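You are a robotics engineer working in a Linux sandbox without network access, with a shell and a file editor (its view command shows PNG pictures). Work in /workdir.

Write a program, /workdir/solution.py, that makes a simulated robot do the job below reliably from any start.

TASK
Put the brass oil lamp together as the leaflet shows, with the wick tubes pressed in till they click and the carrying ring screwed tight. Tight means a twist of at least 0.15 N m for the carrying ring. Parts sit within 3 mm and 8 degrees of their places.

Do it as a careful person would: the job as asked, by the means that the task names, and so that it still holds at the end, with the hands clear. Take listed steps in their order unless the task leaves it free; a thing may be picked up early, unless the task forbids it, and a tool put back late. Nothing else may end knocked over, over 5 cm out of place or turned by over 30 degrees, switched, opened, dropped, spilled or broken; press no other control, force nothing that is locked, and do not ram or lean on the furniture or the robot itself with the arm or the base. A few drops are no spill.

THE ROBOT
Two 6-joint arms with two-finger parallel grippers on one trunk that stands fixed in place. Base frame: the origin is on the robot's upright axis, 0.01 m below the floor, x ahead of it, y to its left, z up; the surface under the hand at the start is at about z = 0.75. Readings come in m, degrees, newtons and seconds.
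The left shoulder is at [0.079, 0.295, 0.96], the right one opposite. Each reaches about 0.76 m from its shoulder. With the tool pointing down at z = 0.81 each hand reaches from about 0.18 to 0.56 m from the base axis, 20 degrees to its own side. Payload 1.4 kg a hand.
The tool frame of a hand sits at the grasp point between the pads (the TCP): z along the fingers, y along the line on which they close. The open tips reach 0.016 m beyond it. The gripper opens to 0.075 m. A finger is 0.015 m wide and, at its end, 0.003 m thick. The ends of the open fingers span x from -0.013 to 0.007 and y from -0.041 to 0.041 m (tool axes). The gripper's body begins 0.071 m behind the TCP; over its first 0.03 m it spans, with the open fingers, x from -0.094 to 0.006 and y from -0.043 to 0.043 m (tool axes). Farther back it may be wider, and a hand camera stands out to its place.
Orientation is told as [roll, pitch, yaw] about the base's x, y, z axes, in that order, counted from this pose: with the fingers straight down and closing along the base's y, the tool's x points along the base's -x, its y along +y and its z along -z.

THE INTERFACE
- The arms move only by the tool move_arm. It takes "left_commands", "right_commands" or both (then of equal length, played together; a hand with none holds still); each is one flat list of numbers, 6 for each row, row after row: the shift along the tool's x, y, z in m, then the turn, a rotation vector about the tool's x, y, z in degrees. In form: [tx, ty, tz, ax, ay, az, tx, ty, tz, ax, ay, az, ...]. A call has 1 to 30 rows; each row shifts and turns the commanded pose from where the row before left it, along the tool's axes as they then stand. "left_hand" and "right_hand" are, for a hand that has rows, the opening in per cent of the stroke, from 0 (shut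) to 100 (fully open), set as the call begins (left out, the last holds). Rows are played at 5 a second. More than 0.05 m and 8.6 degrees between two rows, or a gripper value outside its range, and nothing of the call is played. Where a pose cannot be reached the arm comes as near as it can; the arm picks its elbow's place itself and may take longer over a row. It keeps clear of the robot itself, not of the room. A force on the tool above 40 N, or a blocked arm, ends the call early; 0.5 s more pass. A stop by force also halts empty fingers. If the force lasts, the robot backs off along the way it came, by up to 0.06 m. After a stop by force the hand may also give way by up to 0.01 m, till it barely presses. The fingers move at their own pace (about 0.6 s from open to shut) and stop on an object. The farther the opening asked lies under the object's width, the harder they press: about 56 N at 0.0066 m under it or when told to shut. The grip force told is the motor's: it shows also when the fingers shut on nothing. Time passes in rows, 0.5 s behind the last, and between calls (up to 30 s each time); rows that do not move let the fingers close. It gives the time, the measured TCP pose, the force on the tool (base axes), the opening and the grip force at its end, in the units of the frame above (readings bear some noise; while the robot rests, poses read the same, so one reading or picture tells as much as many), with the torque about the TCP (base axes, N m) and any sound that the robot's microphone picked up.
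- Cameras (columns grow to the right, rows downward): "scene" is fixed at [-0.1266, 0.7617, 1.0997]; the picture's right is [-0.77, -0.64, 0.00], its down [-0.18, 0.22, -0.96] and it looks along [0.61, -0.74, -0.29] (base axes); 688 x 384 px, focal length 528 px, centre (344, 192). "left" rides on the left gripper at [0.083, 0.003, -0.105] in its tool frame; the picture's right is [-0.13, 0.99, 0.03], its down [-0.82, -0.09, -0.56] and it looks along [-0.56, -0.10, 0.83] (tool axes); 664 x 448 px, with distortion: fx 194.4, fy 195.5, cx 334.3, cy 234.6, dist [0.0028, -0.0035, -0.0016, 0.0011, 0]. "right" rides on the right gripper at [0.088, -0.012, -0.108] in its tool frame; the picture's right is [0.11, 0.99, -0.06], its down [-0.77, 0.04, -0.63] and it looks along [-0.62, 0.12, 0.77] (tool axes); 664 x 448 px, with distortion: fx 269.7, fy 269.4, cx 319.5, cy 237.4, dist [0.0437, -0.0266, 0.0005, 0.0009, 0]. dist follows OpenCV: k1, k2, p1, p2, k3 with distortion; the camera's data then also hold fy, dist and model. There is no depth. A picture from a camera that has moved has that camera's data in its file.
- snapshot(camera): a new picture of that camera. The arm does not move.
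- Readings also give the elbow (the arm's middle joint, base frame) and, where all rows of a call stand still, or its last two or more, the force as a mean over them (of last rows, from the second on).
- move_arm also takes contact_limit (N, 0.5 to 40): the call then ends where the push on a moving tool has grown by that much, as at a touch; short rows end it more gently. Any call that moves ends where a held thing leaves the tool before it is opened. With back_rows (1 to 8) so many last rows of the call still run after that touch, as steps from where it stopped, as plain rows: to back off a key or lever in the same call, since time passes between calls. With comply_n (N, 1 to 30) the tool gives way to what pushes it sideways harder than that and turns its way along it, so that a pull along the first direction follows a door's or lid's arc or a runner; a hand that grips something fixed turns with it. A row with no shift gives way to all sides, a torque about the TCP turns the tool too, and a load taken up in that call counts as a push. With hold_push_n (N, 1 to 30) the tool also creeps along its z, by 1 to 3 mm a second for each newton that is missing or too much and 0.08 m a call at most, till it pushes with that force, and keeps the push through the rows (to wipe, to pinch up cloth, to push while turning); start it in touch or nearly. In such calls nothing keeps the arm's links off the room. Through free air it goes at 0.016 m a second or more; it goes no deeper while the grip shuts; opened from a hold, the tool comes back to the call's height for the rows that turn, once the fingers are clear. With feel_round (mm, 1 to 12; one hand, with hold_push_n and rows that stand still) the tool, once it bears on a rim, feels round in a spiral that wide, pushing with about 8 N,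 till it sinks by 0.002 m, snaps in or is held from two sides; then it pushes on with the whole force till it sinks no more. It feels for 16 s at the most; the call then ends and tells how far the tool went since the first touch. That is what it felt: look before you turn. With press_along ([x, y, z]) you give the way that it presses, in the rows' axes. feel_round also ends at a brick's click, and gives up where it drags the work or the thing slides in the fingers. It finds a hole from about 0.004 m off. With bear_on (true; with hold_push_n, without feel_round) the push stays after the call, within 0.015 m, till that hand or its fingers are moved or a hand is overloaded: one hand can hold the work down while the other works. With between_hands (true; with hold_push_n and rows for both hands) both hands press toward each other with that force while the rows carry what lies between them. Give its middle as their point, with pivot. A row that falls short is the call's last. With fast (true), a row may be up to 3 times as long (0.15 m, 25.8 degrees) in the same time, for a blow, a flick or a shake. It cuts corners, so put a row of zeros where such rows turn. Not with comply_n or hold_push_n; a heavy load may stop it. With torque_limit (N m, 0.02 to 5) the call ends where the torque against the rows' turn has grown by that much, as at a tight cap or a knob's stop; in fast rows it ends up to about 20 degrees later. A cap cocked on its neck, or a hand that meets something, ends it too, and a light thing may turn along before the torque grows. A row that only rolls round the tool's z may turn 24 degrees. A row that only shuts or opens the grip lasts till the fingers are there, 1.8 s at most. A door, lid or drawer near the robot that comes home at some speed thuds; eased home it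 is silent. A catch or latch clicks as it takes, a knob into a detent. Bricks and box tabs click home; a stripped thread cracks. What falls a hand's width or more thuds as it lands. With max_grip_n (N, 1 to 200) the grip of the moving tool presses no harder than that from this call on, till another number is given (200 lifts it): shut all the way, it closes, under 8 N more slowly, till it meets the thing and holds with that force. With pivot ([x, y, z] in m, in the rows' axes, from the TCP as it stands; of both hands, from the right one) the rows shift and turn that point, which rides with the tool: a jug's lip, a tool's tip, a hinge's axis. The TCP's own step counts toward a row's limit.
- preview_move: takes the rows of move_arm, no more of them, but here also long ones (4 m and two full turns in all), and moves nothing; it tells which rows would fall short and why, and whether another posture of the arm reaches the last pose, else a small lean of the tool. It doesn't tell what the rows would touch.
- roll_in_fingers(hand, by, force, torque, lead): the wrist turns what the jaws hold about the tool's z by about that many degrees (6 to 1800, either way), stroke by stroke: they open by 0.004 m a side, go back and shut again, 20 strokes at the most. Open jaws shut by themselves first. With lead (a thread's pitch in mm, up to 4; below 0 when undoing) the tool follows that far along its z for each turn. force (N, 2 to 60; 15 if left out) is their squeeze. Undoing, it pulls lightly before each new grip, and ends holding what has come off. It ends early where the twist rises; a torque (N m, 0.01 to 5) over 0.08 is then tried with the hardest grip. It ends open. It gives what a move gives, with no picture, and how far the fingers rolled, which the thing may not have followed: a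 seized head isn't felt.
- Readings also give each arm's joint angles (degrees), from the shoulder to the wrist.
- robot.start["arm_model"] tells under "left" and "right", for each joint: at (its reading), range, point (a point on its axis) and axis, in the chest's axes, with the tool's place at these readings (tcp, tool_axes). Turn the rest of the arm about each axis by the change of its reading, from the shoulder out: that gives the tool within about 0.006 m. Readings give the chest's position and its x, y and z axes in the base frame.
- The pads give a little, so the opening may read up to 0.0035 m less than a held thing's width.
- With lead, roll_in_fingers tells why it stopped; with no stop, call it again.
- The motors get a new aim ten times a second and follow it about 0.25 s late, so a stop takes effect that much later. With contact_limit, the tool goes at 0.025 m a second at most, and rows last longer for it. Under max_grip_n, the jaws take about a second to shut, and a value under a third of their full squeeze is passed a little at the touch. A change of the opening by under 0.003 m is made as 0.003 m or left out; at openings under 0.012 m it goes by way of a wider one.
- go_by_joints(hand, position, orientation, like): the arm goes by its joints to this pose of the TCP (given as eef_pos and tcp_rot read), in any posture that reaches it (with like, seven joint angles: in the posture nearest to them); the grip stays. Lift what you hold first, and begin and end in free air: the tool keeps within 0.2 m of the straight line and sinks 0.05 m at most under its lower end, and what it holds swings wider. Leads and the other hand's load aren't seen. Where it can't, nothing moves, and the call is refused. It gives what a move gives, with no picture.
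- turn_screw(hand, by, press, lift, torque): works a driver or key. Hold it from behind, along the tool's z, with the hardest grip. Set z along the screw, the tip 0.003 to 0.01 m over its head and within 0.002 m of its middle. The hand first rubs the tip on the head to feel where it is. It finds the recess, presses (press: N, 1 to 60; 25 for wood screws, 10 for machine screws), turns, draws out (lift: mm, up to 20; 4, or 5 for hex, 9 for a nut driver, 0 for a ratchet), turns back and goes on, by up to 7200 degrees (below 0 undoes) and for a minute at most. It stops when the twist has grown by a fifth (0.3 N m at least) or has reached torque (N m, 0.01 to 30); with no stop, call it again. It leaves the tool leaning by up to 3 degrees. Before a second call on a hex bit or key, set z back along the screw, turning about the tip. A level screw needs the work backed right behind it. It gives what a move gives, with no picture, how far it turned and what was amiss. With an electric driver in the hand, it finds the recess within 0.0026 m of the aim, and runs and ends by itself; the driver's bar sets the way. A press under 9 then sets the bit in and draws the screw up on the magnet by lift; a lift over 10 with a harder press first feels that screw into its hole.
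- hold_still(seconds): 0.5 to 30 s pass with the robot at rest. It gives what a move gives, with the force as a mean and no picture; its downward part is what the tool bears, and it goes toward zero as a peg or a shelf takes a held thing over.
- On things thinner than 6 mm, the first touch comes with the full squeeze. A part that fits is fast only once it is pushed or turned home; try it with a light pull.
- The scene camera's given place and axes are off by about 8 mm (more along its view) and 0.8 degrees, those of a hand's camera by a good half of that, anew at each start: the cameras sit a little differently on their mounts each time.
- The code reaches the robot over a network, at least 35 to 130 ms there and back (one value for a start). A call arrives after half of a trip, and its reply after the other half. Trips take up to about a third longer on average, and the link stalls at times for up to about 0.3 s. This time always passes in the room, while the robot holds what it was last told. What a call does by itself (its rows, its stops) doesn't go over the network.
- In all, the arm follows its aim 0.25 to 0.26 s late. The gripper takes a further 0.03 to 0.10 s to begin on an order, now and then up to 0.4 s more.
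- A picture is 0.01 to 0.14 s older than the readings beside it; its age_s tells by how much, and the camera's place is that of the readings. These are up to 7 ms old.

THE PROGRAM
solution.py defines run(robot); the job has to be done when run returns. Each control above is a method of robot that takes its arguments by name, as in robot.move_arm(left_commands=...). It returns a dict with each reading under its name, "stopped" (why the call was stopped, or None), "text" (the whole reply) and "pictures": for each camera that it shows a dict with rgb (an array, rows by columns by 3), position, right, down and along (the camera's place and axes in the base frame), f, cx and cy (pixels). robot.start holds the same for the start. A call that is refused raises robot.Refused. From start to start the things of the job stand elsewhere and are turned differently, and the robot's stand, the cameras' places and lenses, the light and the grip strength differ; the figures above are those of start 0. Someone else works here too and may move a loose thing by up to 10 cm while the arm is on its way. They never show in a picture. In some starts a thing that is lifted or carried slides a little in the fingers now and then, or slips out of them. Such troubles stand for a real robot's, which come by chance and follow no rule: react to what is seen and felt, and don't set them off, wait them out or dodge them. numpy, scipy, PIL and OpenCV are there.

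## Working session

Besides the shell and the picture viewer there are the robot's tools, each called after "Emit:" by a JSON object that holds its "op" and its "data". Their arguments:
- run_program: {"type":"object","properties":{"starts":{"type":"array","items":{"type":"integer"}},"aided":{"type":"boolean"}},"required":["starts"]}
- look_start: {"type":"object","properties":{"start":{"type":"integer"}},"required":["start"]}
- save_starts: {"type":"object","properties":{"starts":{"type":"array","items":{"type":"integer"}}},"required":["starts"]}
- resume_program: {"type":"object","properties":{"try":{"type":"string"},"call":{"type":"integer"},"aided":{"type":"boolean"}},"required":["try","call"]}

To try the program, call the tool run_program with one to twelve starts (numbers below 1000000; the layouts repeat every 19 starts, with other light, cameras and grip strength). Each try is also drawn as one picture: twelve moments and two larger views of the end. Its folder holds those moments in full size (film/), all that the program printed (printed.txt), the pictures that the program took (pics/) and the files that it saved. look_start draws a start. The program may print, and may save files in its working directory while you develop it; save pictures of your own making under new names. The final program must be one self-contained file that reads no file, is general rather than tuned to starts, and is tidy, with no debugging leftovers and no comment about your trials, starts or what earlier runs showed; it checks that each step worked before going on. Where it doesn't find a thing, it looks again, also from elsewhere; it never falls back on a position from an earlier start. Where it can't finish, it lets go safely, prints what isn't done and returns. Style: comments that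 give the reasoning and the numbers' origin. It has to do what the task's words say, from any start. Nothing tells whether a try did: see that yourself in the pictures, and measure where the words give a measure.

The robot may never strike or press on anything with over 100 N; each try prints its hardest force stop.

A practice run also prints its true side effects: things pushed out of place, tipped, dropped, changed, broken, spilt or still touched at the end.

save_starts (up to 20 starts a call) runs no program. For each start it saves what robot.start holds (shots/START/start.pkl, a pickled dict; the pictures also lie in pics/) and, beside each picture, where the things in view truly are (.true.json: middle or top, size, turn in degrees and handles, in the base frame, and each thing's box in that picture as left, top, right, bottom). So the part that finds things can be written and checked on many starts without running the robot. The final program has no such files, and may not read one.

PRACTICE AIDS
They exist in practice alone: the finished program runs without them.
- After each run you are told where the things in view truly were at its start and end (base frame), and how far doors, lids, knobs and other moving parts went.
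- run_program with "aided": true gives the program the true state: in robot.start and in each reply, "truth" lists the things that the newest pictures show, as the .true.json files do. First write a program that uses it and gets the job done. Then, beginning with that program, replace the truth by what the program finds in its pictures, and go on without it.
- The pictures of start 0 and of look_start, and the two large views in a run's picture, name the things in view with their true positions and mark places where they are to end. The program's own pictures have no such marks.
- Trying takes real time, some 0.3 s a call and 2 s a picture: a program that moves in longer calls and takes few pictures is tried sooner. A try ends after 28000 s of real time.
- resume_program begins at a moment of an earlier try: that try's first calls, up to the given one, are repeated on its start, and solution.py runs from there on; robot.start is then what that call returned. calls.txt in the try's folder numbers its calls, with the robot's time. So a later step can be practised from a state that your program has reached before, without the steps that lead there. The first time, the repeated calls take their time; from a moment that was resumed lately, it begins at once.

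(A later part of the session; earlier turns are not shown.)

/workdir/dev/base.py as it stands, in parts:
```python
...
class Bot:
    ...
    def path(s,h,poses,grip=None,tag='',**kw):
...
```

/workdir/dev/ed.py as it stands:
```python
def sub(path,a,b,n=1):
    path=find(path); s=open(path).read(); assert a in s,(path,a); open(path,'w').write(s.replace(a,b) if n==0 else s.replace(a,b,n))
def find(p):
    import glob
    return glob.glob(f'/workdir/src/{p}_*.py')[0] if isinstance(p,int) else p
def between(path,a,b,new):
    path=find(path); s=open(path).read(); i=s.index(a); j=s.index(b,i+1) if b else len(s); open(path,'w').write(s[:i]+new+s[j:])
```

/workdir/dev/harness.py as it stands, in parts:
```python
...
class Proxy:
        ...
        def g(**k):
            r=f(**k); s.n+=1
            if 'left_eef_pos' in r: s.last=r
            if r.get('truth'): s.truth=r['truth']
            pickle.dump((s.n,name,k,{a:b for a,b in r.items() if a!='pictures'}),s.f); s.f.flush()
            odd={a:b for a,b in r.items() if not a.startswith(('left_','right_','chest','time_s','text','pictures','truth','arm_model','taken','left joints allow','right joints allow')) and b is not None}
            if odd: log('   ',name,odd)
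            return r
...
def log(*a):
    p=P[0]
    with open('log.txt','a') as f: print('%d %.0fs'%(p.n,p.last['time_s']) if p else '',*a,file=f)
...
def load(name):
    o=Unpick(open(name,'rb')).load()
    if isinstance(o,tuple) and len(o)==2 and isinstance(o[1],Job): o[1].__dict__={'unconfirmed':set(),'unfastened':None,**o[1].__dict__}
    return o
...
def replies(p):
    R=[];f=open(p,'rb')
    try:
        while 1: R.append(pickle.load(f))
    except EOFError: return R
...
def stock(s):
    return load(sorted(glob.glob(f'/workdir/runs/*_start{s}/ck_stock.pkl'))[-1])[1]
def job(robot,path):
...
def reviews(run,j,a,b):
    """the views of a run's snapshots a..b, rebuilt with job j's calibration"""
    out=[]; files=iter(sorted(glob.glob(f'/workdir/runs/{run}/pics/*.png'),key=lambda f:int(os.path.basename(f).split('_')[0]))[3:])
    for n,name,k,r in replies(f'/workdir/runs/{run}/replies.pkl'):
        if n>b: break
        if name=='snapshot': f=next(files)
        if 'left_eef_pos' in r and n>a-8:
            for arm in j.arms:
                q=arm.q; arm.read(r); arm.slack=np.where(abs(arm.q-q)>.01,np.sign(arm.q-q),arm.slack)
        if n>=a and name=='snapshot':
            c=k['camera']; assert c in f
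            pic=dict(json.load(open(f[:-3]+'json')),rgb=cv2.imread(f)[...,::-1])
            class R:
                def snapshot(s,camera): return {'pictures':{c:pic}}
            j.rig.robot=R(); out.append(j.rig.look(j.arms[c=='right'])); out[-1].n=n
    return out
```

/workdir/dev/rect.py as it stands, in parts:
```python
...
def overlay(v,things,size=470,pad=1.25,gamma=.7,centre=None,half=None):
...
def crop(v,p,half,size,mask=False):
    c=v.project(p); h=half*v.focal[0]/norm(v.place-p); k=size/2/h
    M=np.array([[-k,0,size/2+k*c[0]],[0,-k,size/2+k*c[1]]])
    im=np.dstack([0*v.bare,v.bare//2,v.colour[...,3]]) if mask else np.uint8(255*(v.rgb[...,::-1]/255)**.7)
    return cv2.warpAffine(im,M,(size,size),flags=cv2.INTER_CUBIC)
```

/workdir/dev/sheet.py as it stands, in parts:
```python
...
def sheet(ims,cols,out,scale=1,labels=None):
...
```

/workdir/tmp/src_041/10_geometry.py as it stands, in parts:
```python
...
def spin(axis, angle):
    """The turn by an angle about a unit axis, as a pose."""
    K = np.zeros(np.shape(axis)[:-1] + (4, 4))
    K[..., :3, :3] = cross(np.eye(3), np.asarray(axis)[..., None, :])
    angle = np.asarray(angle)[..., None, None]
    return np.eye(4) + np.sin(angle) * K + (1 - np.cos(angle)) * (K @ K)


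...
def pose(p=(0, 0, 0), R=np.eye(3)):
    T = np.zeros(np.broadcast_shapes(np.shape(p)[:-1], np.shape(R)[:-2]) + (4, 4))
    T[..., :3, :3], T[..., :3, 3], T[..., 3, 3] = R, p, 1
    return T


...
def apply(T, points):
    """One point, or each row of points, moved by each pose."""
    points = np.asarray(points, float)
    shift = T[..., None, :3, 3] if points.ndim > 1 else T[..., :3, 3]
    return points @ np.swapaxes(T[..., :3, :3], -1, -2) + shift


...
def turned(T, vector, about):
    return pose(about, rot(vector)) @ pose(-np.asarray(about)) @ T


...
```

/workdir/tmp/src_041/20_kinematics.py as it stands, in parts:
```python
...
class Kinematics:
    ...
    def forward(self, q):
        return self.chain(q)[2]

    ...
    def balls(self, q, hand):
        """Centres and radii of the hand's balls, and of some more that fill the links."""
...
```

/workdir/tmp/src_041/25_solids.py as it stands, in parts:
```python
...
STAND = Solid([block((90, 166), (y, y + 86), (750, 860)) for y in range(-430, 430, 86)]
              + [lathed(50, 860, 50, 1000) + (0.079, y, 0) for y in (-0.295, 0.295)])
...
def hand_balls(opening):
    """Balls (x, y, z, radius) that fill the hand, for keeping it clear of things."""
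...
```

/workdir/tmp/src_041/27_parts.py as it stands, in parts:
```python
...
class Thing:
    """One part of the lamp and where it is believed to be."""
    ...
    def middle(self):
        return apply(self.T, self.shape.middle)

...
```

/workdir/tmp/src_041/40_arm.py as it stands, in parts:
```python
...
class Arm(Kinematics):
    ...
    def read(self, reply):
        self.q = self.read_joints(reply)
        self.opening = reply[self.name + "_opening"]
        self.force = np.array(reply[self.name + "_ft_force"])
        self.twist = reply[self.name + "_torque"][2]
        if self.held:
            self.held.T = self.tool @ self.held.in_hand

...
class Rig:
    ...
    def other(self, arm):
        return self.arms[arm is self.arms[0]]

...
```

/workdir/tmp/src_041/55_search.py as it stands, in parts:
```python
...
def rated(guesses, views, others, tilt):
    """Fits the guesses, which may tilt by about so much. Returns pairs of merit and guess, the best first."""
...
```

View /workdir/tmp/s.png

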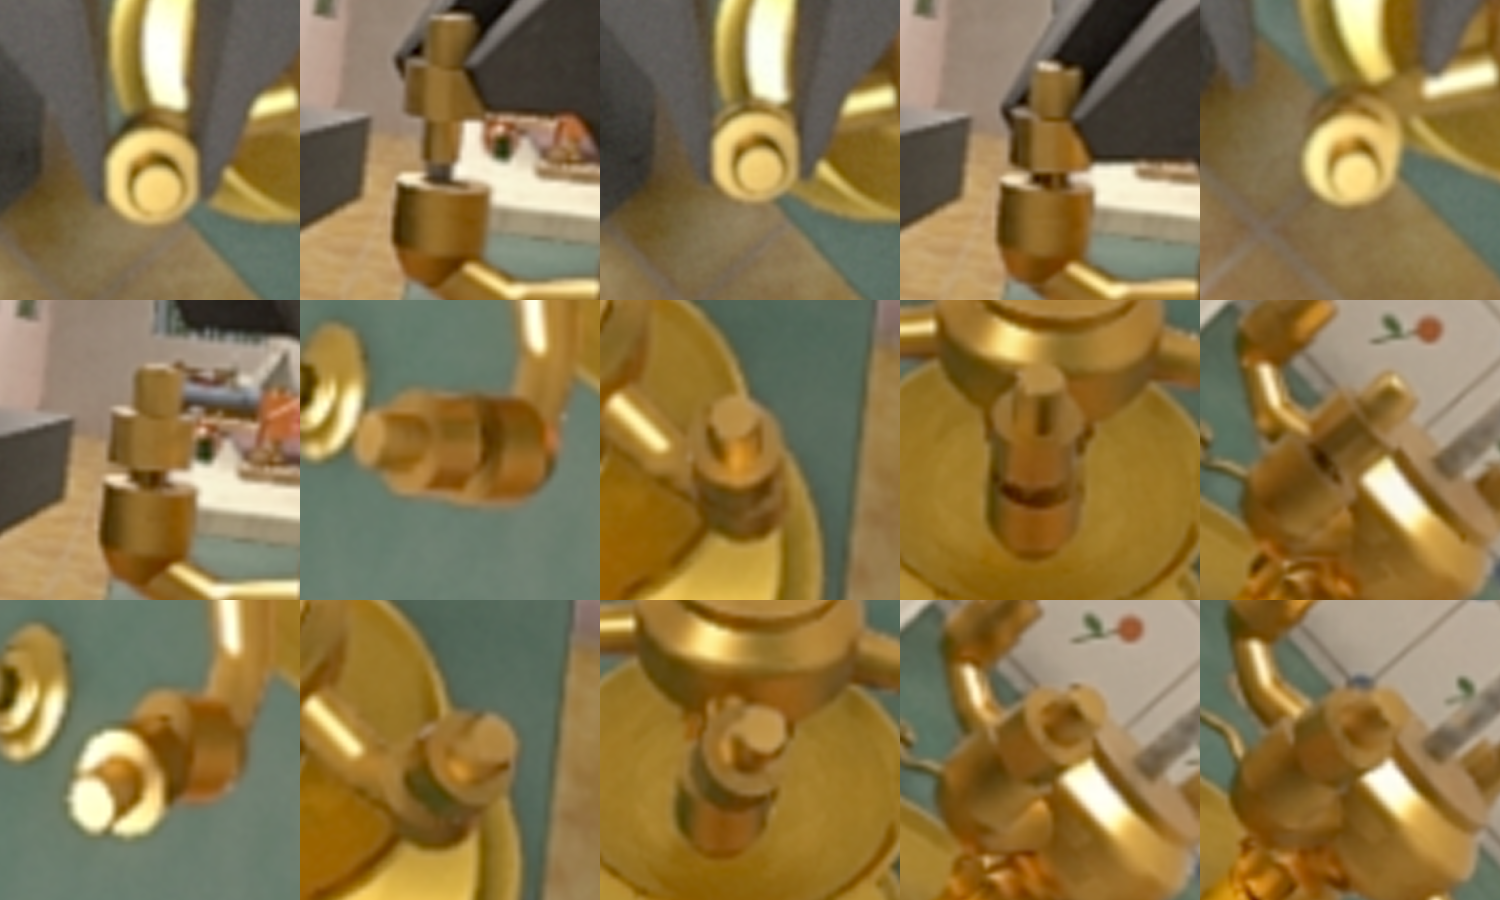

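```bash
cd /workdir && sed -n '100,200p' src/55_search.py; grep -E "found tube|refit tube" runs/041_start38/log.txt | cut -c1-120; sed -n '/"tube"/,+2p' src/27_parts.py | head -8; cd dev; python - <<'EOF'
from rect import *
R='/workdir/runs/041_start38/'
j=load(R+'ck_stock.pkl')[1]
t=min((p for p in j.parts if p.kind=='tube'),key=lambda p:norm(p.middle[:2]-(.455,.32)))
n=[int(l.split()[0]) for l in open(R+'log.txt') if 'found tube [0.45' in l][0]
vs=reviews('041_start38',j,n-7,n)+reviews('041_start38',j,642,650)
sheet([crop(v,t.middle,.03,250) for v in vs]+[overlay(v,[t],250,centre=t.middle,half=.03) for v in vs],len(vs),'/workdir/tmp/s.png')
EOF
```

```text
        return field.ravel()[np.ravel_multi_index(np.moveaxis(cells, -1, 0), self.size, mode="clip")].mean(-1)


def best_views(views, point, count):
    """The views that show a point largest."""
    def zoom(view):
        free = all(np.isinf(solid.first_hit(apply(inv(T), view.place), apply(inv(T), [point])))
                   for solid, T in view.hands)
        return free * view.inside(view.project(point), 8) * view.focal[0] / norm(view.place - point)
    return sorted(views, key=zoom)[-count:]


def likeness(outlines):
    """How well outlines lie on edges of brass: about 0.7 if they are right, 0.1 by chance.
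    Inner edges add to it as far as they are met better than by chance (0.3)."""
    support = np.concatenate([outline.support for outline in outlines])
    detail = np.concatenate([outline.detail for outline in outlines])
    return support.sum() / (len(support) + 5) + 0.3 * (detail - 0.3).sum() / (len(detail) + 15)


def distinctness(outlines):
    """The like for edges of any colour, as of steel, or of brass before brass."""
    contrast = np.concatenate([outline.contrast for outline in outlines])
    return contrast.sum() / (len(contrast) + 5)


def brassiness(view, points):
    """How far a view shows brass (up to 1) or bare table (down to -1) at each set of points."""
    pixels = view.project(points)
    signs = (np.float32(view.colour[..., 3]) - view.bare) / 255 * ~view.own_hand(4)
    return np.mean(view.inside(pixels) * sample(signs, pixels), -1)


def presence(views, part, parts):
    """The share of brass in those pixels where this part alone would show it; 0.6 if there are none."""
    brass, area = 0.6 * 20, 20
    for view in views:
        own = ndimage.binary_erosion(view.shadow([(part.shape, part.T)]))
        own &= ~view.shadow([(p.shape, p.T) for p in parts if p is not part], 2) & ~view.own_hand(3)
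        brass, area = brass + view.colour[own, 3].sum() / 255, area + own.sum()
    return brass / area


def whiteness(views, point):
    """How clearly (0 to 1) a point shows as a wick does: twice as bright as the table, and not yellow."""
    colours = np.array([sample(v.rgb, v.project([point]))[0] / v.arm.table_colour for v in views])
    _, g, b = np.log(colours + 0.05).T
    return np.mean(np.sort(np.clip(np.minimum(b - 0.15, 0.3 - g + b) / 0.2, 0, 1))[len(views) // 3:])


def rated(guesses, views, others, tilt):
    """Fits the guesses, which may tilt by about so much. Returns pairs of merit and guess, the best first."""
    pairs = []
    for guess in guesses:
        play = freedom(0.003, 0.003, tilt, 0.2, 0.03 * (guess.kind == "foot"))
        merit = likeness(fit(views, [([guess], play)], others, 0.005)[0][0]) - 0.35 * tilt   # freedom flatters a fit
        if guess.kind == "tube":
            merit += 0.2 * whiteness(views, guess.at(0, 0, 30.5)) - 0.05
        if not any(norm(guess.middle - other.middle) < 0.011 for other in others):
            pairs.append((merit, guess))
    return sorted(pairs, key=lambda pair: -pair[0])


def distinct(guesses):
    """Leaves out the guesses that are turned almost like an earlier one."""
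    kept = []
    for guess in guesses:
        twins = (guess.T @ spin(Z, compass(FOLD.get(guess.kind, 36))))[:, :3, :3]
        if all(norm(twins - other.T[:3, :3], axis=(1, 2)).min() * guess.shape.radius > 0.014 for other in kept):
            kept.append(guess)
    return kept


def find_part(views, evidence, kinds, known, scale, floor, fallen, least):
    """The best match for one of these kinds in the brass that is left; None if none is good.
    The kinds in fallen may lie in any way at all."""
    evidence.explain(known)
    rests = [(kind, tilt) for kind in kinds for tilt in RESTS[kind][:None if kind in (*fallen, "cap") else 1]]
    ranked = sorted([(merit, guess, (kind, tilt)) for kind, tilt in rests
                     for merit, guess in evidence.candidates(kind, scale, tilt, floor, kind in (*fallen, *PERCHED))],
                    key=lambda entry: -entry[0])
    best, found = least, None
    for _ in range(4):
        if not ranked or best > least + 0.2:
            break
        place, radius = ranked[0][1].middle, min(ranked[0][1].shape.radius, 0.03)
        here = [entry for entry in ranked if norm(entry[1].middle - place) < radius]
        ranked = [entry for entry in ranked if norm(entry[1].middle - place) >= radius]
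        resting = [guess for rest in rests for guess in distinct([g for _, g, r in here if r == rest][:30])[:3]]
        resting += [Thing("tube", turned(g.T, np.pi * Z, g.at(0, 0, 14.5)), scale) for g in resting if g.kind == "tube"][:1]
        nearest = best_views(views, place, 6)
        pairs = rated(resting, nearest, known, 0.01)
        leaning = [copy.copy(guess) for _, guess in pairs if guess.kind in fallen][:3]
        for kind in set(kinds) & set(fallen):
            leaning += distinct(evidence.tumbled(kind, scale, place))[:4]
        pairs += rated(leaning, nearest, known, 0.2)
        log('    guesses', place.round(3), ' '.join('%s%d%s %.2f' % (g.kind[0], deg(np.arccos(g.T[2, 2] * .99999)), '~' * (g in leaning), m) for m, g in sorted(pairs, key=lambda p: -p[0])[:8]))
        best, found = max([(best, found)] + pairs, key=lambda pair: pair[0])
    if found:   #dev
        found.score = best   #dev
    return found
115 203s found tube [0.451 0.318 0.756] 0.35 z -1.3
133 231s found tube [0.442 0.463 0.755] 0.55 z -1.7
142 244s found tube [0.533 0.33  0.755] 0.59 z -1.9
151 259s found tube [0.471 0.396 0.755] 0.66 z -1.8
464 839s refit tube [ 0.5 -0.1  0.1] [0.42 0.55]
467 845s refit tube [-0.4  0.  -0. ] [0.44 0.5  0.43]
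519 927s refit tube [-0.  -0.3 -0.3] [0.55 0.43]
522 934s refit tube [-0.   0.1 -0.3] [0.55 0.46 0.41]
585 1027s refit tube [0.3 0.3 0.1] [0.52 0.54]
588 1033s refit tube [ 0.1  0.2 -0.2] [0.53 0.54 0.46]
647 1125s refit tube [ 0.3  0.6 -0.1] [0.41 0.37]
650 1133s refit tube [ 0.1 -0.1  0.3] [0.41 0.33 0.31]
    "tube": [lathed(3.7, 0, 4.6, 1.6, 4.6, 11), lathed(8, 9.5, 8, 19.4), lathed(3.5, 18, 3.5, 28.2),
             lathed(2.6, 27, 2.6, 32.2)],
    "cap": [lathed(7.5, 0, 7.5, 13.9, 2.2, 23), lathed(2.2, 22.8, 3.3, 25.2, 2.5, 26.6, 0.7, 27.6)],
BRASS_UP_TO = {"foot": 0.027, "tube": 0.027}   # in m; above are the steel rod and the wick
# In kg, from the shapes' volumes of brass. The foot has 1.8 kg, of which the hand takes up only half.
MASS = {"foot": .9, "baluster": .23, "dish": .22, "ball": .09, "font": .36, "lid": .09, "tube": .025, "cap": .018,
```

View /workdir/tmp/s.png

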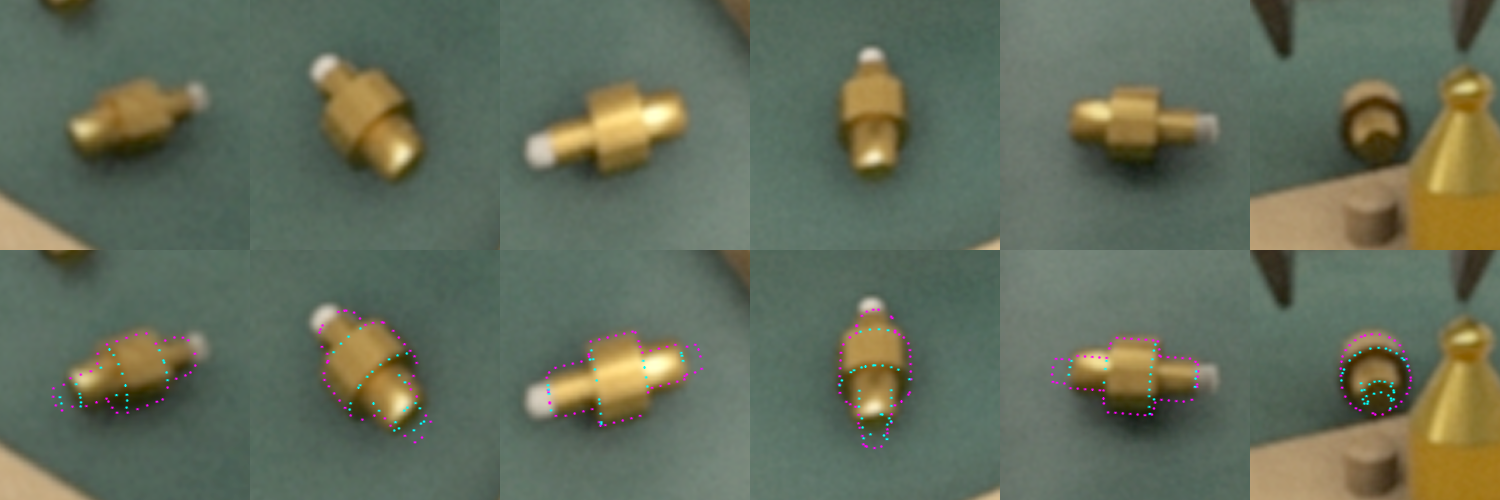

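```bash
cd /workdir/dev && PYTHONPATH=. python - <<'EOF'
from ed import *
sub(55,'''def distinct(guesses):''','''def end_for_end(tube):
    """A tube turned about its collar. Its outline fits fairly well that way, too."""
    return Thing("tube", tube.T @ pose(0.029 * tube.scale * Z) @ spin(X, np.pi), tube.scale)


def distinct(guesses):''')
sub(55,'''        resting += [Thing("tube", turned(g.T, np.pi * Z, g.at(0, 0, 14.5)), scale) for g in resting if g.kind == "tube"][:1]
''','')
sub(55,'''        pairs = rated(resting, nearest, known, 0.01)
''','''        pairs = rated(resting, nearest, known, 0.01)
        pairs += rated([end_for_end(guess) for _, guess in pairs if guess.kind == "tube"][:2], nearest, known, 0.01)
''')
EOF
cat > t_flip.py <<'EOF'
from rect import *
import re
sol.log=lambda *a:None
for run in sys.argv[1:]:
    R=f'/workdir/runs/{run}/'; j=load(R+'ck_05.pkl')[1]; L=open(R+'log.txt').read().split('\n'); out=[]
    for k,l in enumerate(L):
        if 'refit tube' in l and 'plan tube' in L[k+1] and 'refit tube' in L[k+2]:
            n=int(l.split()[0]); m=int(L[k+2].split()[0]); p=np.array(re.search(r'\[(.*?)\]',L[k+1])[1].split(),float)
            t=min(j.parts,key=lambda x:norm(x.middle-p))
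            if norm(t.middle-p)>.004: continue
            vs=reviews(run,j,n-5,m); others=[x for x in j.parts if x is not t]
            for v in (vs[:-1],vs):
                a=rated([copy.copy(t)],v,others,.05)[0]; b=rated([end_for_end(a[1])],v,others,.05)[0]; out.append(round(float(a[0]-b[0]),2))
    print(run,out,flush=True)
EOF
(timeout 560 python t_flip.py 041_start{38,50,54,41,46,42,44,56,52} & timeout 560 python t_flip.py 039_start{1,2,7,9,10,11,13,15,17}; wait) 2>&1 | tail -22
```

```text
041_start38 [0.25, 0.3, 0.23, 0.3, 0.33, 0.32, -0.12, -0.17]
039_start1 [0.23, 0.3, 0.33, 0.32, 0.3, 0.39, 0.33, 0.34]
041_start50 [0.21, 0.31, 0.36, 0.36, 0.27, 0.28]
039_start2 [0.24, 0.25, 0.28, 0.25, 0.2, 0.28, 0.27, 0.25]
039_start7 [0.35, 0.37, 0.29, 0.31]
041_start54 [0.24, 0.23, 0.38, 0.36, 0.18, 0.21, 0.23, 0.26]
039_start9 [0.22, 0.19, 0.14, 0.26, 0.22, 0.24]
041_start41 [0.22, 0.25, 0.28, 0.31, 0.27, 0.26]
039_start10 [0.24, 0.25]
041_start46 [0.32, 0.29, 0.41, 0.34, 0.28, 0.28]
039_start11 [0.28, 0.3, 0.31, 0.25, 0.36, 0.36, 0.33, 0.33]
041_start42 [0.18, 0.28, 0.23, 0.22]
041_start44 [0.32, 0.25, 0.26, 0.23, 0.24, 0.27]
039_start13 [0.28, 0.35, 0.38, 0.39, 0.28, 0.3, 0.43, 0.43]
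041_start56 [0.29, 0.28, 0.23, 0.3, 0.27, 0.25]
039_start15 [0.26, 0.28, 0.16, 0.28, 0.19, 0.3]
041_start52 [0.24, 0.28, 0.31, 0.31, 0.27, 0.27]
039_start17 [0.29, 0.33, 0.22, 0.29, 0.36, 0.35, 0.21, 0.33]
```

```bash
cd /workdir && grep -n "" runs/041_start43/log.txt | sed -n '/spot/,$p' | cut -d: -f2- | cut -c1-200 | grep -v checkpoint | head -70
```

```text
149 263s spot [ 0.37   -0.06    0.7452] 0.7197794312145955 [0.475, 0.392]
157 287s refit foot [-0.7  0.2  0.3] [0.56 0.95]
157 287s plan foot [ 0.402 -0.049  0.842] 0 ('left', 0.09, (0, 0, 105), 64, array([ 0.37 , -0.06 ,  0.745]), 0)
163 301s refit foot [-0.3  0.1 -0.7] [0.56 0.95 0.21]
166 305s   arrived [-0.4 -0.2  1.1] [ -1.4  -0.  -40.3]
168 308s   closed 0.007 [ -1.3  -1.7   1.4 -13.5 -22.5   9.7]
169 311s   slid [  9.   3.   3.  -4. -18.  36.] [  4.2  -3.3 -10. ]
170 313s   slid [  2.   2.   3.  -0. -12.  32.] [ 3.7 -0.4 -8.2]
186 338s foot [ 0.37   -0.0557  0.7454] [-0.0016 -0.0018  1.    ] 0.942 0.942
192 348s refit baluster [-0.4  0.1 -0.9] [0.41 0.62]
192 348s plan baluster [ 0.295 -0.224  0.764] 0 ('left', 0.01, (0, 0, 43), 60, array([ 0.37 , -0.056,  0.771]), 0)
198 365s refit baluster [ 0.2 -0.1 -0.1] [0.4  0.63 0.43]
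203 372s   arrived [ 0.6 -0.4  1.7] [ -2.6   0.8 -40.7]
205 374s   closed 0.0243 [  0.2  -1.1   2.3 -37.7 -20.8   6.7]
208 380s mass 0.16586427690314973
213 385s measure [ -0.    0.2  -0.7  -3.  -13.4  -2.8] lamp [-0.4  0.1 -0.1 -2.2] [0.67 0.53] [0.73 0.44]
216 387s measure [ 0.1  0.2 -0.2  4.4  2.2 -3.2] lamp [-0.1 -0.   0.5 -2.7] [0.66 0.5 ] [0.7  0.42]
222 395s trimmed [-0.2  0.1  3.1 13.6 -8.   3.8]
223 397s entered [ 1.9 -1.1 -2.7 17.2 -4.1  5.1] [-1.6  1.8  0.4]
225 397s measure [ 0.3  0.8  0.2  2.6  9.  -2.2] lamp [-0.2 -0.5  0.   0.1] [0.69 0.55] [0.73 0.49]
226 400s lowered 0.1266 [ 14.1 -14.6  34.2 -87.  -77.3   3.8] [1.  1.1 4.1] 0.0237
226 400s RETRY the baluster has jammed
244 435s     move_arm {'right hand out of reach, approached as far as the arm can': "row 22 (row 22: the arm would meet the robot's body; short by 0.018 m and 5.0 degrees)"}
251 450s mass 0.1424721339315191
256 455s   sought in hand 0.35 0.52 [ -8.   8.   2. 274. 306.   4.]
256 455s measure [-10.1   8.6   2.6 262.4 259.2   4.2] lamp [ 0.3  0.4 -0.7 -3.9] [0.7  0.54] [0.78 0.46]
259 460s measure [-0.   0.1  0.1  1.  -1.  -0.8] lamp [ 0.1 -0.4 -0.3  0.7] [0.57 0.54] [0.73 0.52]
265 468s trimmed [ -0.2  -0.5   2.1  -3.   -1.6 -15.1]
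266 470s entered [  0.5  -2.6  -2.1  -3.9  -1.9 -17.5] [-2.   1.8  1.6]
268 470s measure [-0.5 -0.6  0.7 -0.2  0.2 -1.3] lamp [ 0.5  0.6 -0.2  2. ] [0.59 0.54] [0.74 0.48]
268 470s missed [ -0.4  -3.9  -1.2  -4.2  -1.7 -18.8] [-2.   1.8  1.6]
271 472s measure [-0.7 -0.2 -0.7  2.8  0.7  0.9] lamp [ 0.1 -0.  -0.3  0.3] [0.57 0.47] [0.71 0.54]
276 478s trimmed [-0.3 -0.1  3.4 -0.9 -4.1  3.5]
277 480s entered [ 0.1 -0.1 -3.1  8.2  3.6  2. ] [-1.8  1.2  0.6]
279 480s measure [ 0.3 -0.   0.8  3.5  5.4 -0.4] lamp [-0.6 -0.2 -0.2  0.4] [0.59 0.49] [0.73 0.55]
279 480s missed [ 1.   0.1 -2.1 11.6  9.   1.6] [-1.8  1.2  0.6]
282 482s measure [ 0.1  0.2 -0.5 -6.6 -3.8  0.1] lamp [-0.1 -0.3 -0.1  0.1] [0.56 0.54] [0.73 0.52]
288 490s trimmed [-1.  -0.4  1.3 -2.1 -0.1 -6.1]
289 491s entered [ -1.3   0.1 -10.4  16.8  15.7  -7.4] [ 0.   1.  -0.6]
291 491s measure [  0.8  -0.   -0.3  -7.7 -15.3   0. ] lamp [-0.3  0.3 -0.1  0.1] [0.57 0.46] [0.7  0.49]
292 494s lowered 0.1266 [ 0.2  0.4 -1.8  8.6  3.9  1.3] [-0.4  0.2  1.1] 0.0237
293 496s lowered 0.095 [ 0.4  0.3  1.   3.4  0.3 -1. ] [ 0.9 -0.9  0.1] 0.0237
294 498s lowered 0.0633 [ 1.2  0.9 -0.1  6.6  2.8  0.6] [ 0.4 -0.8  0.4] 0.0237
294 498s RETRY a straight move is out of the left arm's reach
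313 536s     move_arm {'right hand out of reach, approached as far as the arm can': "row 9 (row 9: the arm would meet the robot's body; short by 0.007 m and 1.0 degrees)", 'the right forearm leant on 
314 537s     go_by_joints {'the right forearm leant on something, up to 5 N': ''}
316 542s RETRY the baluster cannot be put in as it is held
318 544s     move_arm {'left hand out of reach, approached as far as the arm can': 'row 1 (row 1: the arm would meet the other arm; short by 0.01 m and 1.0 degrees)'}
318 544s SETBACK the baluster is not put in 
325 558s     move_arm {'left hand out of reach, approached as far as the arm can': "row 19 (row 19: the arm would meet the robot's body; short by 0.005 m and 0.0 degrees)"}
325 558s SETBACK the left arm was stopped: out of reach 
332 579s     move_arm {'left hand out of reach, approached as far as the arm can': "row 10 (row 10: the arm would meet the robot's body; short by 0.008 m and 1.0 degrees)"}
332 579s SETBACK the left arm was stopped: out of reach 
338 606s     move_arm {'left hand out of reach, approached as far as the arm can': "row 20 (row 20: the arm would meet the robot's body; short by 0.008 m and 1.0 degrees)"}
338 606s SETBACK the left arm was stopped: out of reach 
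344 626s     move_arm {'left hand out of reach, approached as far as the arm can': "row 14 (row 14: the arm would meet the robot's body; short by 0.004 m and 0.0 degrees)"}
344 626s SETBACK the left arm was stopped: out of reach 
350 643s     move_arm {'left hand out of reach, approached as far as the arm can': "row 9 (row 9: the arm would meet the robot's body; short by 0.004 m and 0.0 degrees)"}
350 643s SETBACK the left arm was stopped: out of reach 
356 670s     move_arm {'left hand out of reach, approached as far as the arm can': "row 17 (row 17: the arm would meet the robot's body; short by 0.005 m and 0.0 degrees)"}
356 670s SETBACK the left arm was stopped: out of reach 
359 673s END ['baluster', 'dish', 'ball', 'font', 'tube', 'tube', 'tube', 'tube', 'cap', 'cap', 'cap', 'cap', 'lid', 'arm', 'ring', 'shield', 'shield']
```

```bash
cd /workdir/dev && sed -n 85,125p ../src/25_solids.py; cat > t_body.py <<'EOF'
from rect import *
for run in sorted(glob.glob('/workdir/runs/03[789]_*')+glob.glob('/workdir/runs/04[1-9]_*')):
    if not os.path.exists(run+'/log.txt'): continue
    t=open(run+'/log.txt').read()
    if 'would meet' not in t and 'leant' not in t: continue
    j=load(run+'/ck_stock.pkl')[1]
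    for n,name,k,r in replies(run+'/replies.pkl'):
        for key,v in r.items():
            if key!='text' and ('would meet' in str(v) and 'out of reach' in key or 'leant' in key):
                arm=j.arms['right' in key]
                for a in j.arms: a.held=None; a.read(r)
                hand=hand_balls(arm.opening); c,rr=arm.balls(arm.q,hand)
                S=STAND.surface+(0.015,0,0.012); d,i=cKDTree(S).query(c); d-=rr; b=d.argmin()
                o=j.rig.other(arm); c2,r2=o.balls(o.q,hand_balls(o.opening)); D=norm(c[:,None]-c2,axis=2)-rr[:,None]-r2; u,w=np.unravel_index(D.argmin(),D.shape)
                read=apply(arm.forward(arm.q)@inv(arm.tool),c[b])
                print(run[-11:],n,key[:22],'|',str(v)[-62:-12],deg(arm.q).round(),'stand',round(d[b]*1e3),(hand[b]/MM).round() if b<len(hand) else b-len(hand),c[b].round(3),'read-true',((read-c[b])/MM).round(),'other',round(D.min()*1e3),u-len(hand),w-len(hand))
EOF
python t_body.py
```

```text
    return (radii[:, None, None] * circle + heights[:, None, None] * Z).reshape(-1, 3) * MM


def block(xs, ys, zs):
    return grid(xs, ys, zs) * MM


# The gripper in tool axes (mm), measured in the other hand's pictures. A finger is a wedge:
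# at each z it spans from its slanted back edge to x = 6, and has this thickness.
FINGER_Z, FINGER_BACK, FINGER_THICK = np.array(
    [(-66, -94, 25), (-53, -94, 24), (-33, -57, 15.5), (-10, -29, 6.5), (16, -5, 3)], float).T
FINGER = Solid([np.vstack([block((FINGER_BACK[i], 6), (0, FINGER_THICK[i]), [FINGER_Z[i]]) for i in (k, k + 1)])
                for k in range(4)])
FINGERS = FINGER, Solid([lump * (1, -1, 1) for lump in FINGER.lumps])
PALM = Solid([block((-94, 6), (-43, 43), (-65, -87)), lathed(29, -87, 29, -200) - 0.044 * X])
CAMERA = Solid([block((-20, 88), (-5, 5), (-118, -128)), block((74, 102), (-12, 12), (-107, -135))])
# The plate that bears the arms (in pieces, as a camera sees only some of it) and the shoulders, in the base frame.
STAND = Solid([block((90, 166), (y, y + 86), (750, 860)) for y in range(-430, 430, 86)]
              + [lathed(50, 860, 50, 1000) + (0.079, y, 0) for y in (-0.295, 0.295)])


def hand_solids(tool, opening):
    return [(FINGERS[0], tool @ pose(Y * opening / 2)), (FINGERS[1], tool @ pose(-Y * opening / 2)), (PALM, tool)]


def hand_balls(opening):
    """Balls (x, y, z, radius) that fill the hand, for keeping it clear of things."""
    finger = []
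    for z in (14.5, 11, 7, 3, -2, -8, -14, -22, -32, -44, -56):
        r = np.interp(z, FINGER_Z, FINGER_THICK) / 2
        back = np.interp(z, FINGER_Z, FINGER_BACK) + r
        finger += [(x, 500 * opening + r, z, r) for x in np.linspace(back, 6 - r, int(-back / (2 + r)) + 2)]
    finger = np.array(finger)
    return MM * np.vstack([finger, finger * (1, -1, 1, 1),
                           grid(np.linspace(-85, -3, 5), np.linspace(-34, 34, 5), [-77], [12]),
                           grid([-44], [0], [-110, -140, -175], [32]),
                           grid(np.arange(-5, 70, 10), [0], [-123], [7]), [(88, 0, -121, 17), (-85, 0, -98, 18)]])
037_start10 656 left hand out of reach | would meet the robot's body; short by 0.003 m and  [ 72.  62.  64.  18. 129.  43.] stand -8 [  88.    0. -121.   17.] [ 0.172 -0.197  0.788] read-true [6. 2. 9.] other 149 9 -160
037_start10 659 left hand out of reach | would meet the robot's body; short by 0.018 m and  [ 72.  62.  64.  18. 129.  43.] stand -8 [  88.    0. -121.   17.] [ 0.172 -0.196  0.788] read-true [6. 2. 9.] other 149 9 -160
037_start10 662 left hand out of reach | would meet the robot's body; short by 0.018 m and  [ 72.  62.  64.  18. 129.  43.] stand -8 [  88.    0. -121.   17.] [ 0.172 -0.196  0.788] read-true [6. 2. 9.] other 149 9 -160
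037_start10 665 left hand out of reach | would meet the robot's body; short by 0.016 m and  [ 72.  62.  64.  18. 129.  43.] stand -7 [  88.    0. -121.   17.] [ 0.172 -0.196  0.787] read-true [6. 2. 9.] other 149 9 -160
037_start10 668 left hand out of reach | would meet the robot's body; short by 0.018 m and  [ 72.  62.  64.  18. 129.  43.] stand -8 [  88.    0. -121.   17.] [ 0.172 -0.196  0.788] read-true [6. 2. 9.] other 149 9 -160
/038_start4 943 right hand out of reac | rm would meet the other arm; short by 0.004 m and  [ 45.  21.  83.  67. 117.  71.] stand 65 0 [ 0.116 -0.238  1.123] read-true [ 4. -0.  5.] other 11 9 -36
039_start12 3230 left hand out of reach | rm would meet the other arm; short by 0.014 m and  [ 84.  13.  78.  65. 129. 108.] stand 76 0 [0.063 0.234 1.134] read-true [-6.  1. -7.] other 5 -100 1
039_start12 3232 left hand out of reach | rm would meet the other arm; short by 0.006 m and  [ 84.  13.  78.  65. 130. 106.] stand 76 0 [0.063 0.234 1.134] read-true [-6.  1. -7.] other 6 -100 1
039_start12 3237 left hand out of reach | rm would meet the other arm; short by 0.007 m and  [ 87.  13.  89.  52. 135.  76.] stand 76 0 [0.059 0.233 1.134] read-true [-5.  3. -8.] other -2 -100 0
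039_start12 3239 left hand out of reach | rm would meet the other arm; short by 0.008 m and  [ 64. -12.  99.  56. 102.  88.] stand 77 0 [0.048 0.313 1.136] read-true [-6. -3. -2.] other 51 -100 3
039_start12 3244 left hand out of reach | rm would meet the other arm; short by 0.003 m and  [ 87.  13.  89.  53. 135.  79.] stand 76 0 [0.059 0.233 1.134] read-true [-5.  3. -8.] other -2 -100 0
039_start12 3261 left hand out of reach | rm would meet the other arm; short by 0.011 m and  [ 84.  14.  77.  66. 129. 108.] stand 76 0 [0.063 0.232 1.133] read-true [-6.  0. -6.] other 7 -100 1
039_start12 3263 left hand out of reach | rm would meet the other arm; short by 0.009 m and  [58. -5. 89. 49. 95. 99.] stand 80 0 [0.059 0.293 1.139] read-true [-6. -4. -0.] other 29 -100 3
039_start12 3264 left hand out of reach | rm would meet the other arm; short by 0.012 m and  [58. -5. 89. 48. 94. 99.] stand 80 0 [0.059 0.293 1.139] read-true [-6. -4. -0.] other 32 -100 3
039_start12 3266 left hand out of reach | rm would meet the other arm; short by 0.028 m and  [58. -5. 89. 48. 94. 99.] stand 80 0 [0.059 0.293 1.139] read-true [-6. -4. -0.] other 32 -100 3
039_start12 3268 left hand out of reach | arm would meet the other arm; short by 0.01 m and  [58. -5. 89. 48. 94. 99.] stand 80 0 [0.059 0.293 1.139] read-true [-6. -4. -0.] other 32 -100 3
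039_start12 3270 left hand out of reach | rm would meet the other arm; short by 0.007 m and  [58. -5. 89. 48. 94. 99.] stand 80 0 [0.059 0.293 1.139] read-true [-6. -4. -0.] other 32 -100 3
039_start12 3272 left hand out of reach | rm would meet the other arm; short by 0.004 m and  [58. -5. 90. 48. 94. 99.] stand 80 0 [0.059 0.293 1.139] read-true [-6. -4. -0.] other 32 -100 3
039_start12 3274 left hand out of reach | rm would meet the other arm; short by 0.004 m and  [60. -7. 94. 44. 97. 54.] stand 79 0 [0.056 0.298 1.138] read-true [-6. -4. -1.] other 29 -100 3
039_start12 3276 left hand out of reach | rm would meet the other arm; short by 0.005 m and  [ 84.  15.  76.  64. 130. 108.] stand 75 0 [0.063 0.227 1.132] read-true [-6.  1. -7.] other 1 -98 0
039_start12 3278 left hand out of reach | rm would meet the other arm; short by 0.016 m and  [59. -4. 87. 49. 96. 99.] stand 80 0 [0.061 0.289 1.139] read-true [-6. -4. -1.] other 37 -162 3
039_start12 3278 the right forearm lean |  [ 37.  67.  49.  28. 128.  40.] stand 64 0 [ 0.211 -0.185  1.021] read-true [ 0. -2.  3.] other 37 3 -162
039_start12 3282 left hand out of reach | rm would meet the other arm; short by 0.012 m and  [ 89.  13.  94.  46. 138.  84.] stand 77 0 [0.057 0.236 1.134] read-true [-5.  3. -8.] other -2 -100 0
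039_start12 3284 left hand out of reach | rm would meet the other arm; short by 0.007 m and  [ 64. -13. 101.  54. 104.  91.] stand 77 0 [0.048 0.315 1.136] read-true [-6. -3. -2.] other 51 -100 3
039_start12 3286 left hand out of reach | rm would meet the other arm; short by 0.008 m and  [ 62. -16. 108.  47. 100.  92.] stand 75 0 [0.043 0.323 1.133] read-true [-5. -3. -1.] other 47 -100 3
039_start12 3291 the right forearm lean |  [ 37.  67.  49.  28. 127.  40.] stand 64 0 [ 0.211 -0.185  1.021] read-true [ 0. -2.  3.] other 391 3 0
039_start12 3814 left hand out of reach | rm would meet the other arm; short by 0.011 m and  [53.  6. 79. 79. 85. 41.] stand 79 0 [0.082 0.264 1.138] read-true [-6. -4.  2.] other 31 -45 3
039_start12 3816 left hand out of reach | rm would meet the other arm; short by 0.016 m and  [ 50.  -9. 114.  35.  82.  16.] stand 79 0 [0.052 0.303 1.138] read-true [-4. -4.  2.] other 35 -45 3
039_start12 3824 left hand out of reach | rm would meet the other arm; short by 0.006 m and  [ 72.   9.  78.  65. 117.  -9.] stand 77 0 [0.072 0.248 1.136] read-true [-6. -2. -4.] other 24 -114 3
039_start12 3826 left hand out of reach | rm would meet the other arm; short by 0.012 m and  [ 70.   9.  77.  65. 115. -14.] stand 77 0 [0.074 0.248 1.136] read-true [-6. -2. -4.] other 20 -114 3
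/039_start2 1204 right hand out of reac | rm would meet the other arm; short by 0.005 m and  [ 22.  18.  92.  54. 113.  49.] stand 76 0 [ 0.125 -0.274  1.135] read-true [-0. 17.  4.] other 23 9 -107
/039_start2 1288 right hand out of reac | rm would meet the other arm; short by 0.005 m and  [ 22.  18.  90.  56. 113.  49.] stand 76 0 [ 0.126 -0.274  1.135] read-true [-0. 17.  4.] other 26 9 -107
/039_start2 1320 right hand out of reac | rm would meet the other arm; short by 0.008 m and  [ 22.  19.  90.  57. 113.  49.] stand 75 0 [ 0.13  -0.272  1.134] read-true [-0. 17.  4.] other 18 9 -107
/039_start7 584 left hand out of reach | rm would meet the other arm; short by 0.008 m and  [35. 26. 63. 71. 83. 74.] stand 64 0 [0.146 0.237 1.12 ] read-true [ 1.  0. -9.] other 24 -2 4
/039_start7 585 left hand out of reach | rm would meet the other arm; short by 0.019 m and  [35. 26. 63. 71. 83. 75.] stand 64 0 [0.146 0.237 1.12 ] read-true [ 1.  0. -9.] other 27 -2 4
/039_start7 593 left hand out of reach | rm would meet the other arm; short by 0.038 m and  [ 54.  33.  31.  85. 101.  99.] stand 63 0 [0.134 0.194 1.105] read-true [ 1. -6. -7.] other 31 -101 3
/039_start7 595 left hand out of reach | rm would meet the other arm; short by 0.018 m and  [ 54.  33.  31.  84. 101.  99.] stand 63 0 [0.134 0.194 1.105] read-true [ 1. -6. -7.] other 30 -101 3
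/039_start7 597 left hand out of reach | rm would meet the other arm; short by 0.008 m and  [44. 30. 62. 70. 85. 86.] stand 63 0 [0.142 0.217 1.114] read-true [-0. -0. -9.] other 26 -2 3
/039_start7 599 left hand out of reach | rm would meet the other arm; short by 0.026 m and  [43. 30. 60. 71. 85. 84.] stand 63 0 [0.143 0.218 1.114] read-true [-0. -0. -9.] other 24 -2 3
/039_start7 612 the right forearm lean |  [ 62.  61.  46.  65.  93. -41.] stand 71 0 [ 0.148 -0.139  1.039] read-true [  9.  -6. -11.] other 23 3 -2
/039_start7 616 left hand out of reach | rm would meet the other arm; short by 0.011 m and  [ 86. -28. 115.  61. 132.  35.] stand 66 0 [0.05  0.365 1.12 ] read-true [-3. -4. -7.] other 29 -151 6
/039_start7 618 left hand out of reach | rm would meet the other arm; short by 0.009 m and  [ 87. -28. 115.  61. 132.  36.] stand 66 0 [0.051 0.365 1.121] read-true [-3. -4. -7.] other 30 -151 6
/039_start7 620 left hand out of reach | rm would meet the other arm; short by 0.023 m and  [ 63.   5.  53.  85. 110.  82.] stand 82 0 [0.076 0.262 1.141] read-true [-0. -8. -5.] other 1 -160 4
/039_start7 621 left hand out of reach | rm would meet the other arm; short by 0.022 m and  [ 63.   5.  53.  85. 109.  83.] stand 82 0 [0.075 0.263 1.141] read-true [-0. -8. -5.] other 2 -160 4
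/039_start7 625 left hand out of reach | would meet the robot's body; short by 0.008 m and  [ 98. -16. 135.  38. 144.  23.] stand 49 [  4. -39.  14.   2.] [0.148 0.047 0.922] read-true [-12.  -9.   5.] other 38 -107 4
/039_start7 631 left hand out of reach | rm would meet the other arm; short by 0.007 m and  [ 49.  -3.  65.  81.  92. 102.] stand 83 0 [0.067 0.287 1.142] read-true [ 2. -6. -5.] other 2 -160 4
/039_start7 632 left hand out of reach | rm would meet the other arm; short by 0.005 m and  [ 85. -30. 103.  65. 131.  78.] stand 65 0 [0.048 0.372 1.116] read-true [-3. -7. -5.] other 22 -100 4
/039_start7 634 left hand out of reach | rm would meet the other arm; short by 0.009 m and  [ 85. -31. 103.  65. 132.  77.] stand 65 0 [0.047 0.372 1.116] read-true [-3. -7. -5.] other 21 -100 4
/039_start7 635 right hand out of reac | arm would meet the other arm; short by 0.02 m and  [ 62.  61.  46.  65.  93. -41.] stand 71 0 [ 0.148 -0.139  1.039] read-true [  9.  -6. -11.] other 22 4 -100
041_start43 244 right hand out of reac | would meet the robot's body; short by 0.018 m and  [100. -15. 112.  87. 137.  56.] stand 74 0 [ 0.06  -0.323  1.133] read-true [-4. -4. -7.] other 41 -107 5
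041_start43 313 right hand out of reac | would meet the robot's body; short by 0.007 m and  [109. -17. 109.  87. 144.  77.] stand 73 0 [ 0.065 -0.328  1.132] read-true [-4. -3. -9.] other 52 -162 6
041_start43 313 the right forearm lean |  [109. -17. 109.  87. 144.  77.] stand 73 0 [ 0.065 -0.328  1.132] read-true [-4. -3. -9.] other 52 -162 6
041_start43 314 the right forearm lean |  [109. -17. 109.  86. 144.  77.] stand 73 0 [ 0.065 -0.328  1.132] read-true [-4. -3. -9.] other 51 -162 6
041_start43 318 left hand out of reach | arm would meet the other arm; short by 0.01 m and  [ 68.  40. 107. -33.  96.   3.] stand 28 [  88.    0. -121.   17.] [ 0.226 -0.087  0.812] read-true [-3. -8.  9.] other 33 7 -108
041_start43 325 left hand out of reach | would meet the robot's body; short by 0.005 m and  [ 68.  50. 118. -73.  97.   1.] stand -21 8 [ 0.188 -0.009  0.897] read-true [-7. -1.  6.] other 238 -45 -160
041_start43 332 left hand out of reach | would meet the robot's body; short by 0.008 m and  [ 67.  51. 115. -76.  98.   3.] stand -17 8 [ 0.2   -0.013  0.894] read-true [-7. -1.  6.] other 232 -45 -160
041_start43 338 left hand out of reach | would meet the robot's body; short by 0.008 m and  [ 67.  51. 116. -76.  97.   1.] stand -18 8 [ 0.196 -0.014  0.897] read-true [-7. -1.  6.] other 229 -45 -160
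041_start43 344 left hand out of reach | would meet the robot's body; short by 0.004 m and  [ 66.  51. 116. -76.  96.   2.] stand -17 8 [ 0.201 -0.009  0.894] read-true [-7. -1.  6.] other 236 -45 -160
041_start43 350 left hand out of reach | would meet the robot's body; short by 0.004 m and  [ 68.  50. 118. -75.  98.   4.] stand -22 8 [ 0.189 -0.008  0.895] read-true [-7. -1.  6.] other 238 -45 -160
041_start43 356 left hand out of reach | would meet the robot's body; short by 0.005 m and  [ 69.  50. 118. -76.  97.   3.] stand -24 8 [ 0.185 -0.009  0.895] read-true [-7. -1.  6.] other 235 -45 -160
```

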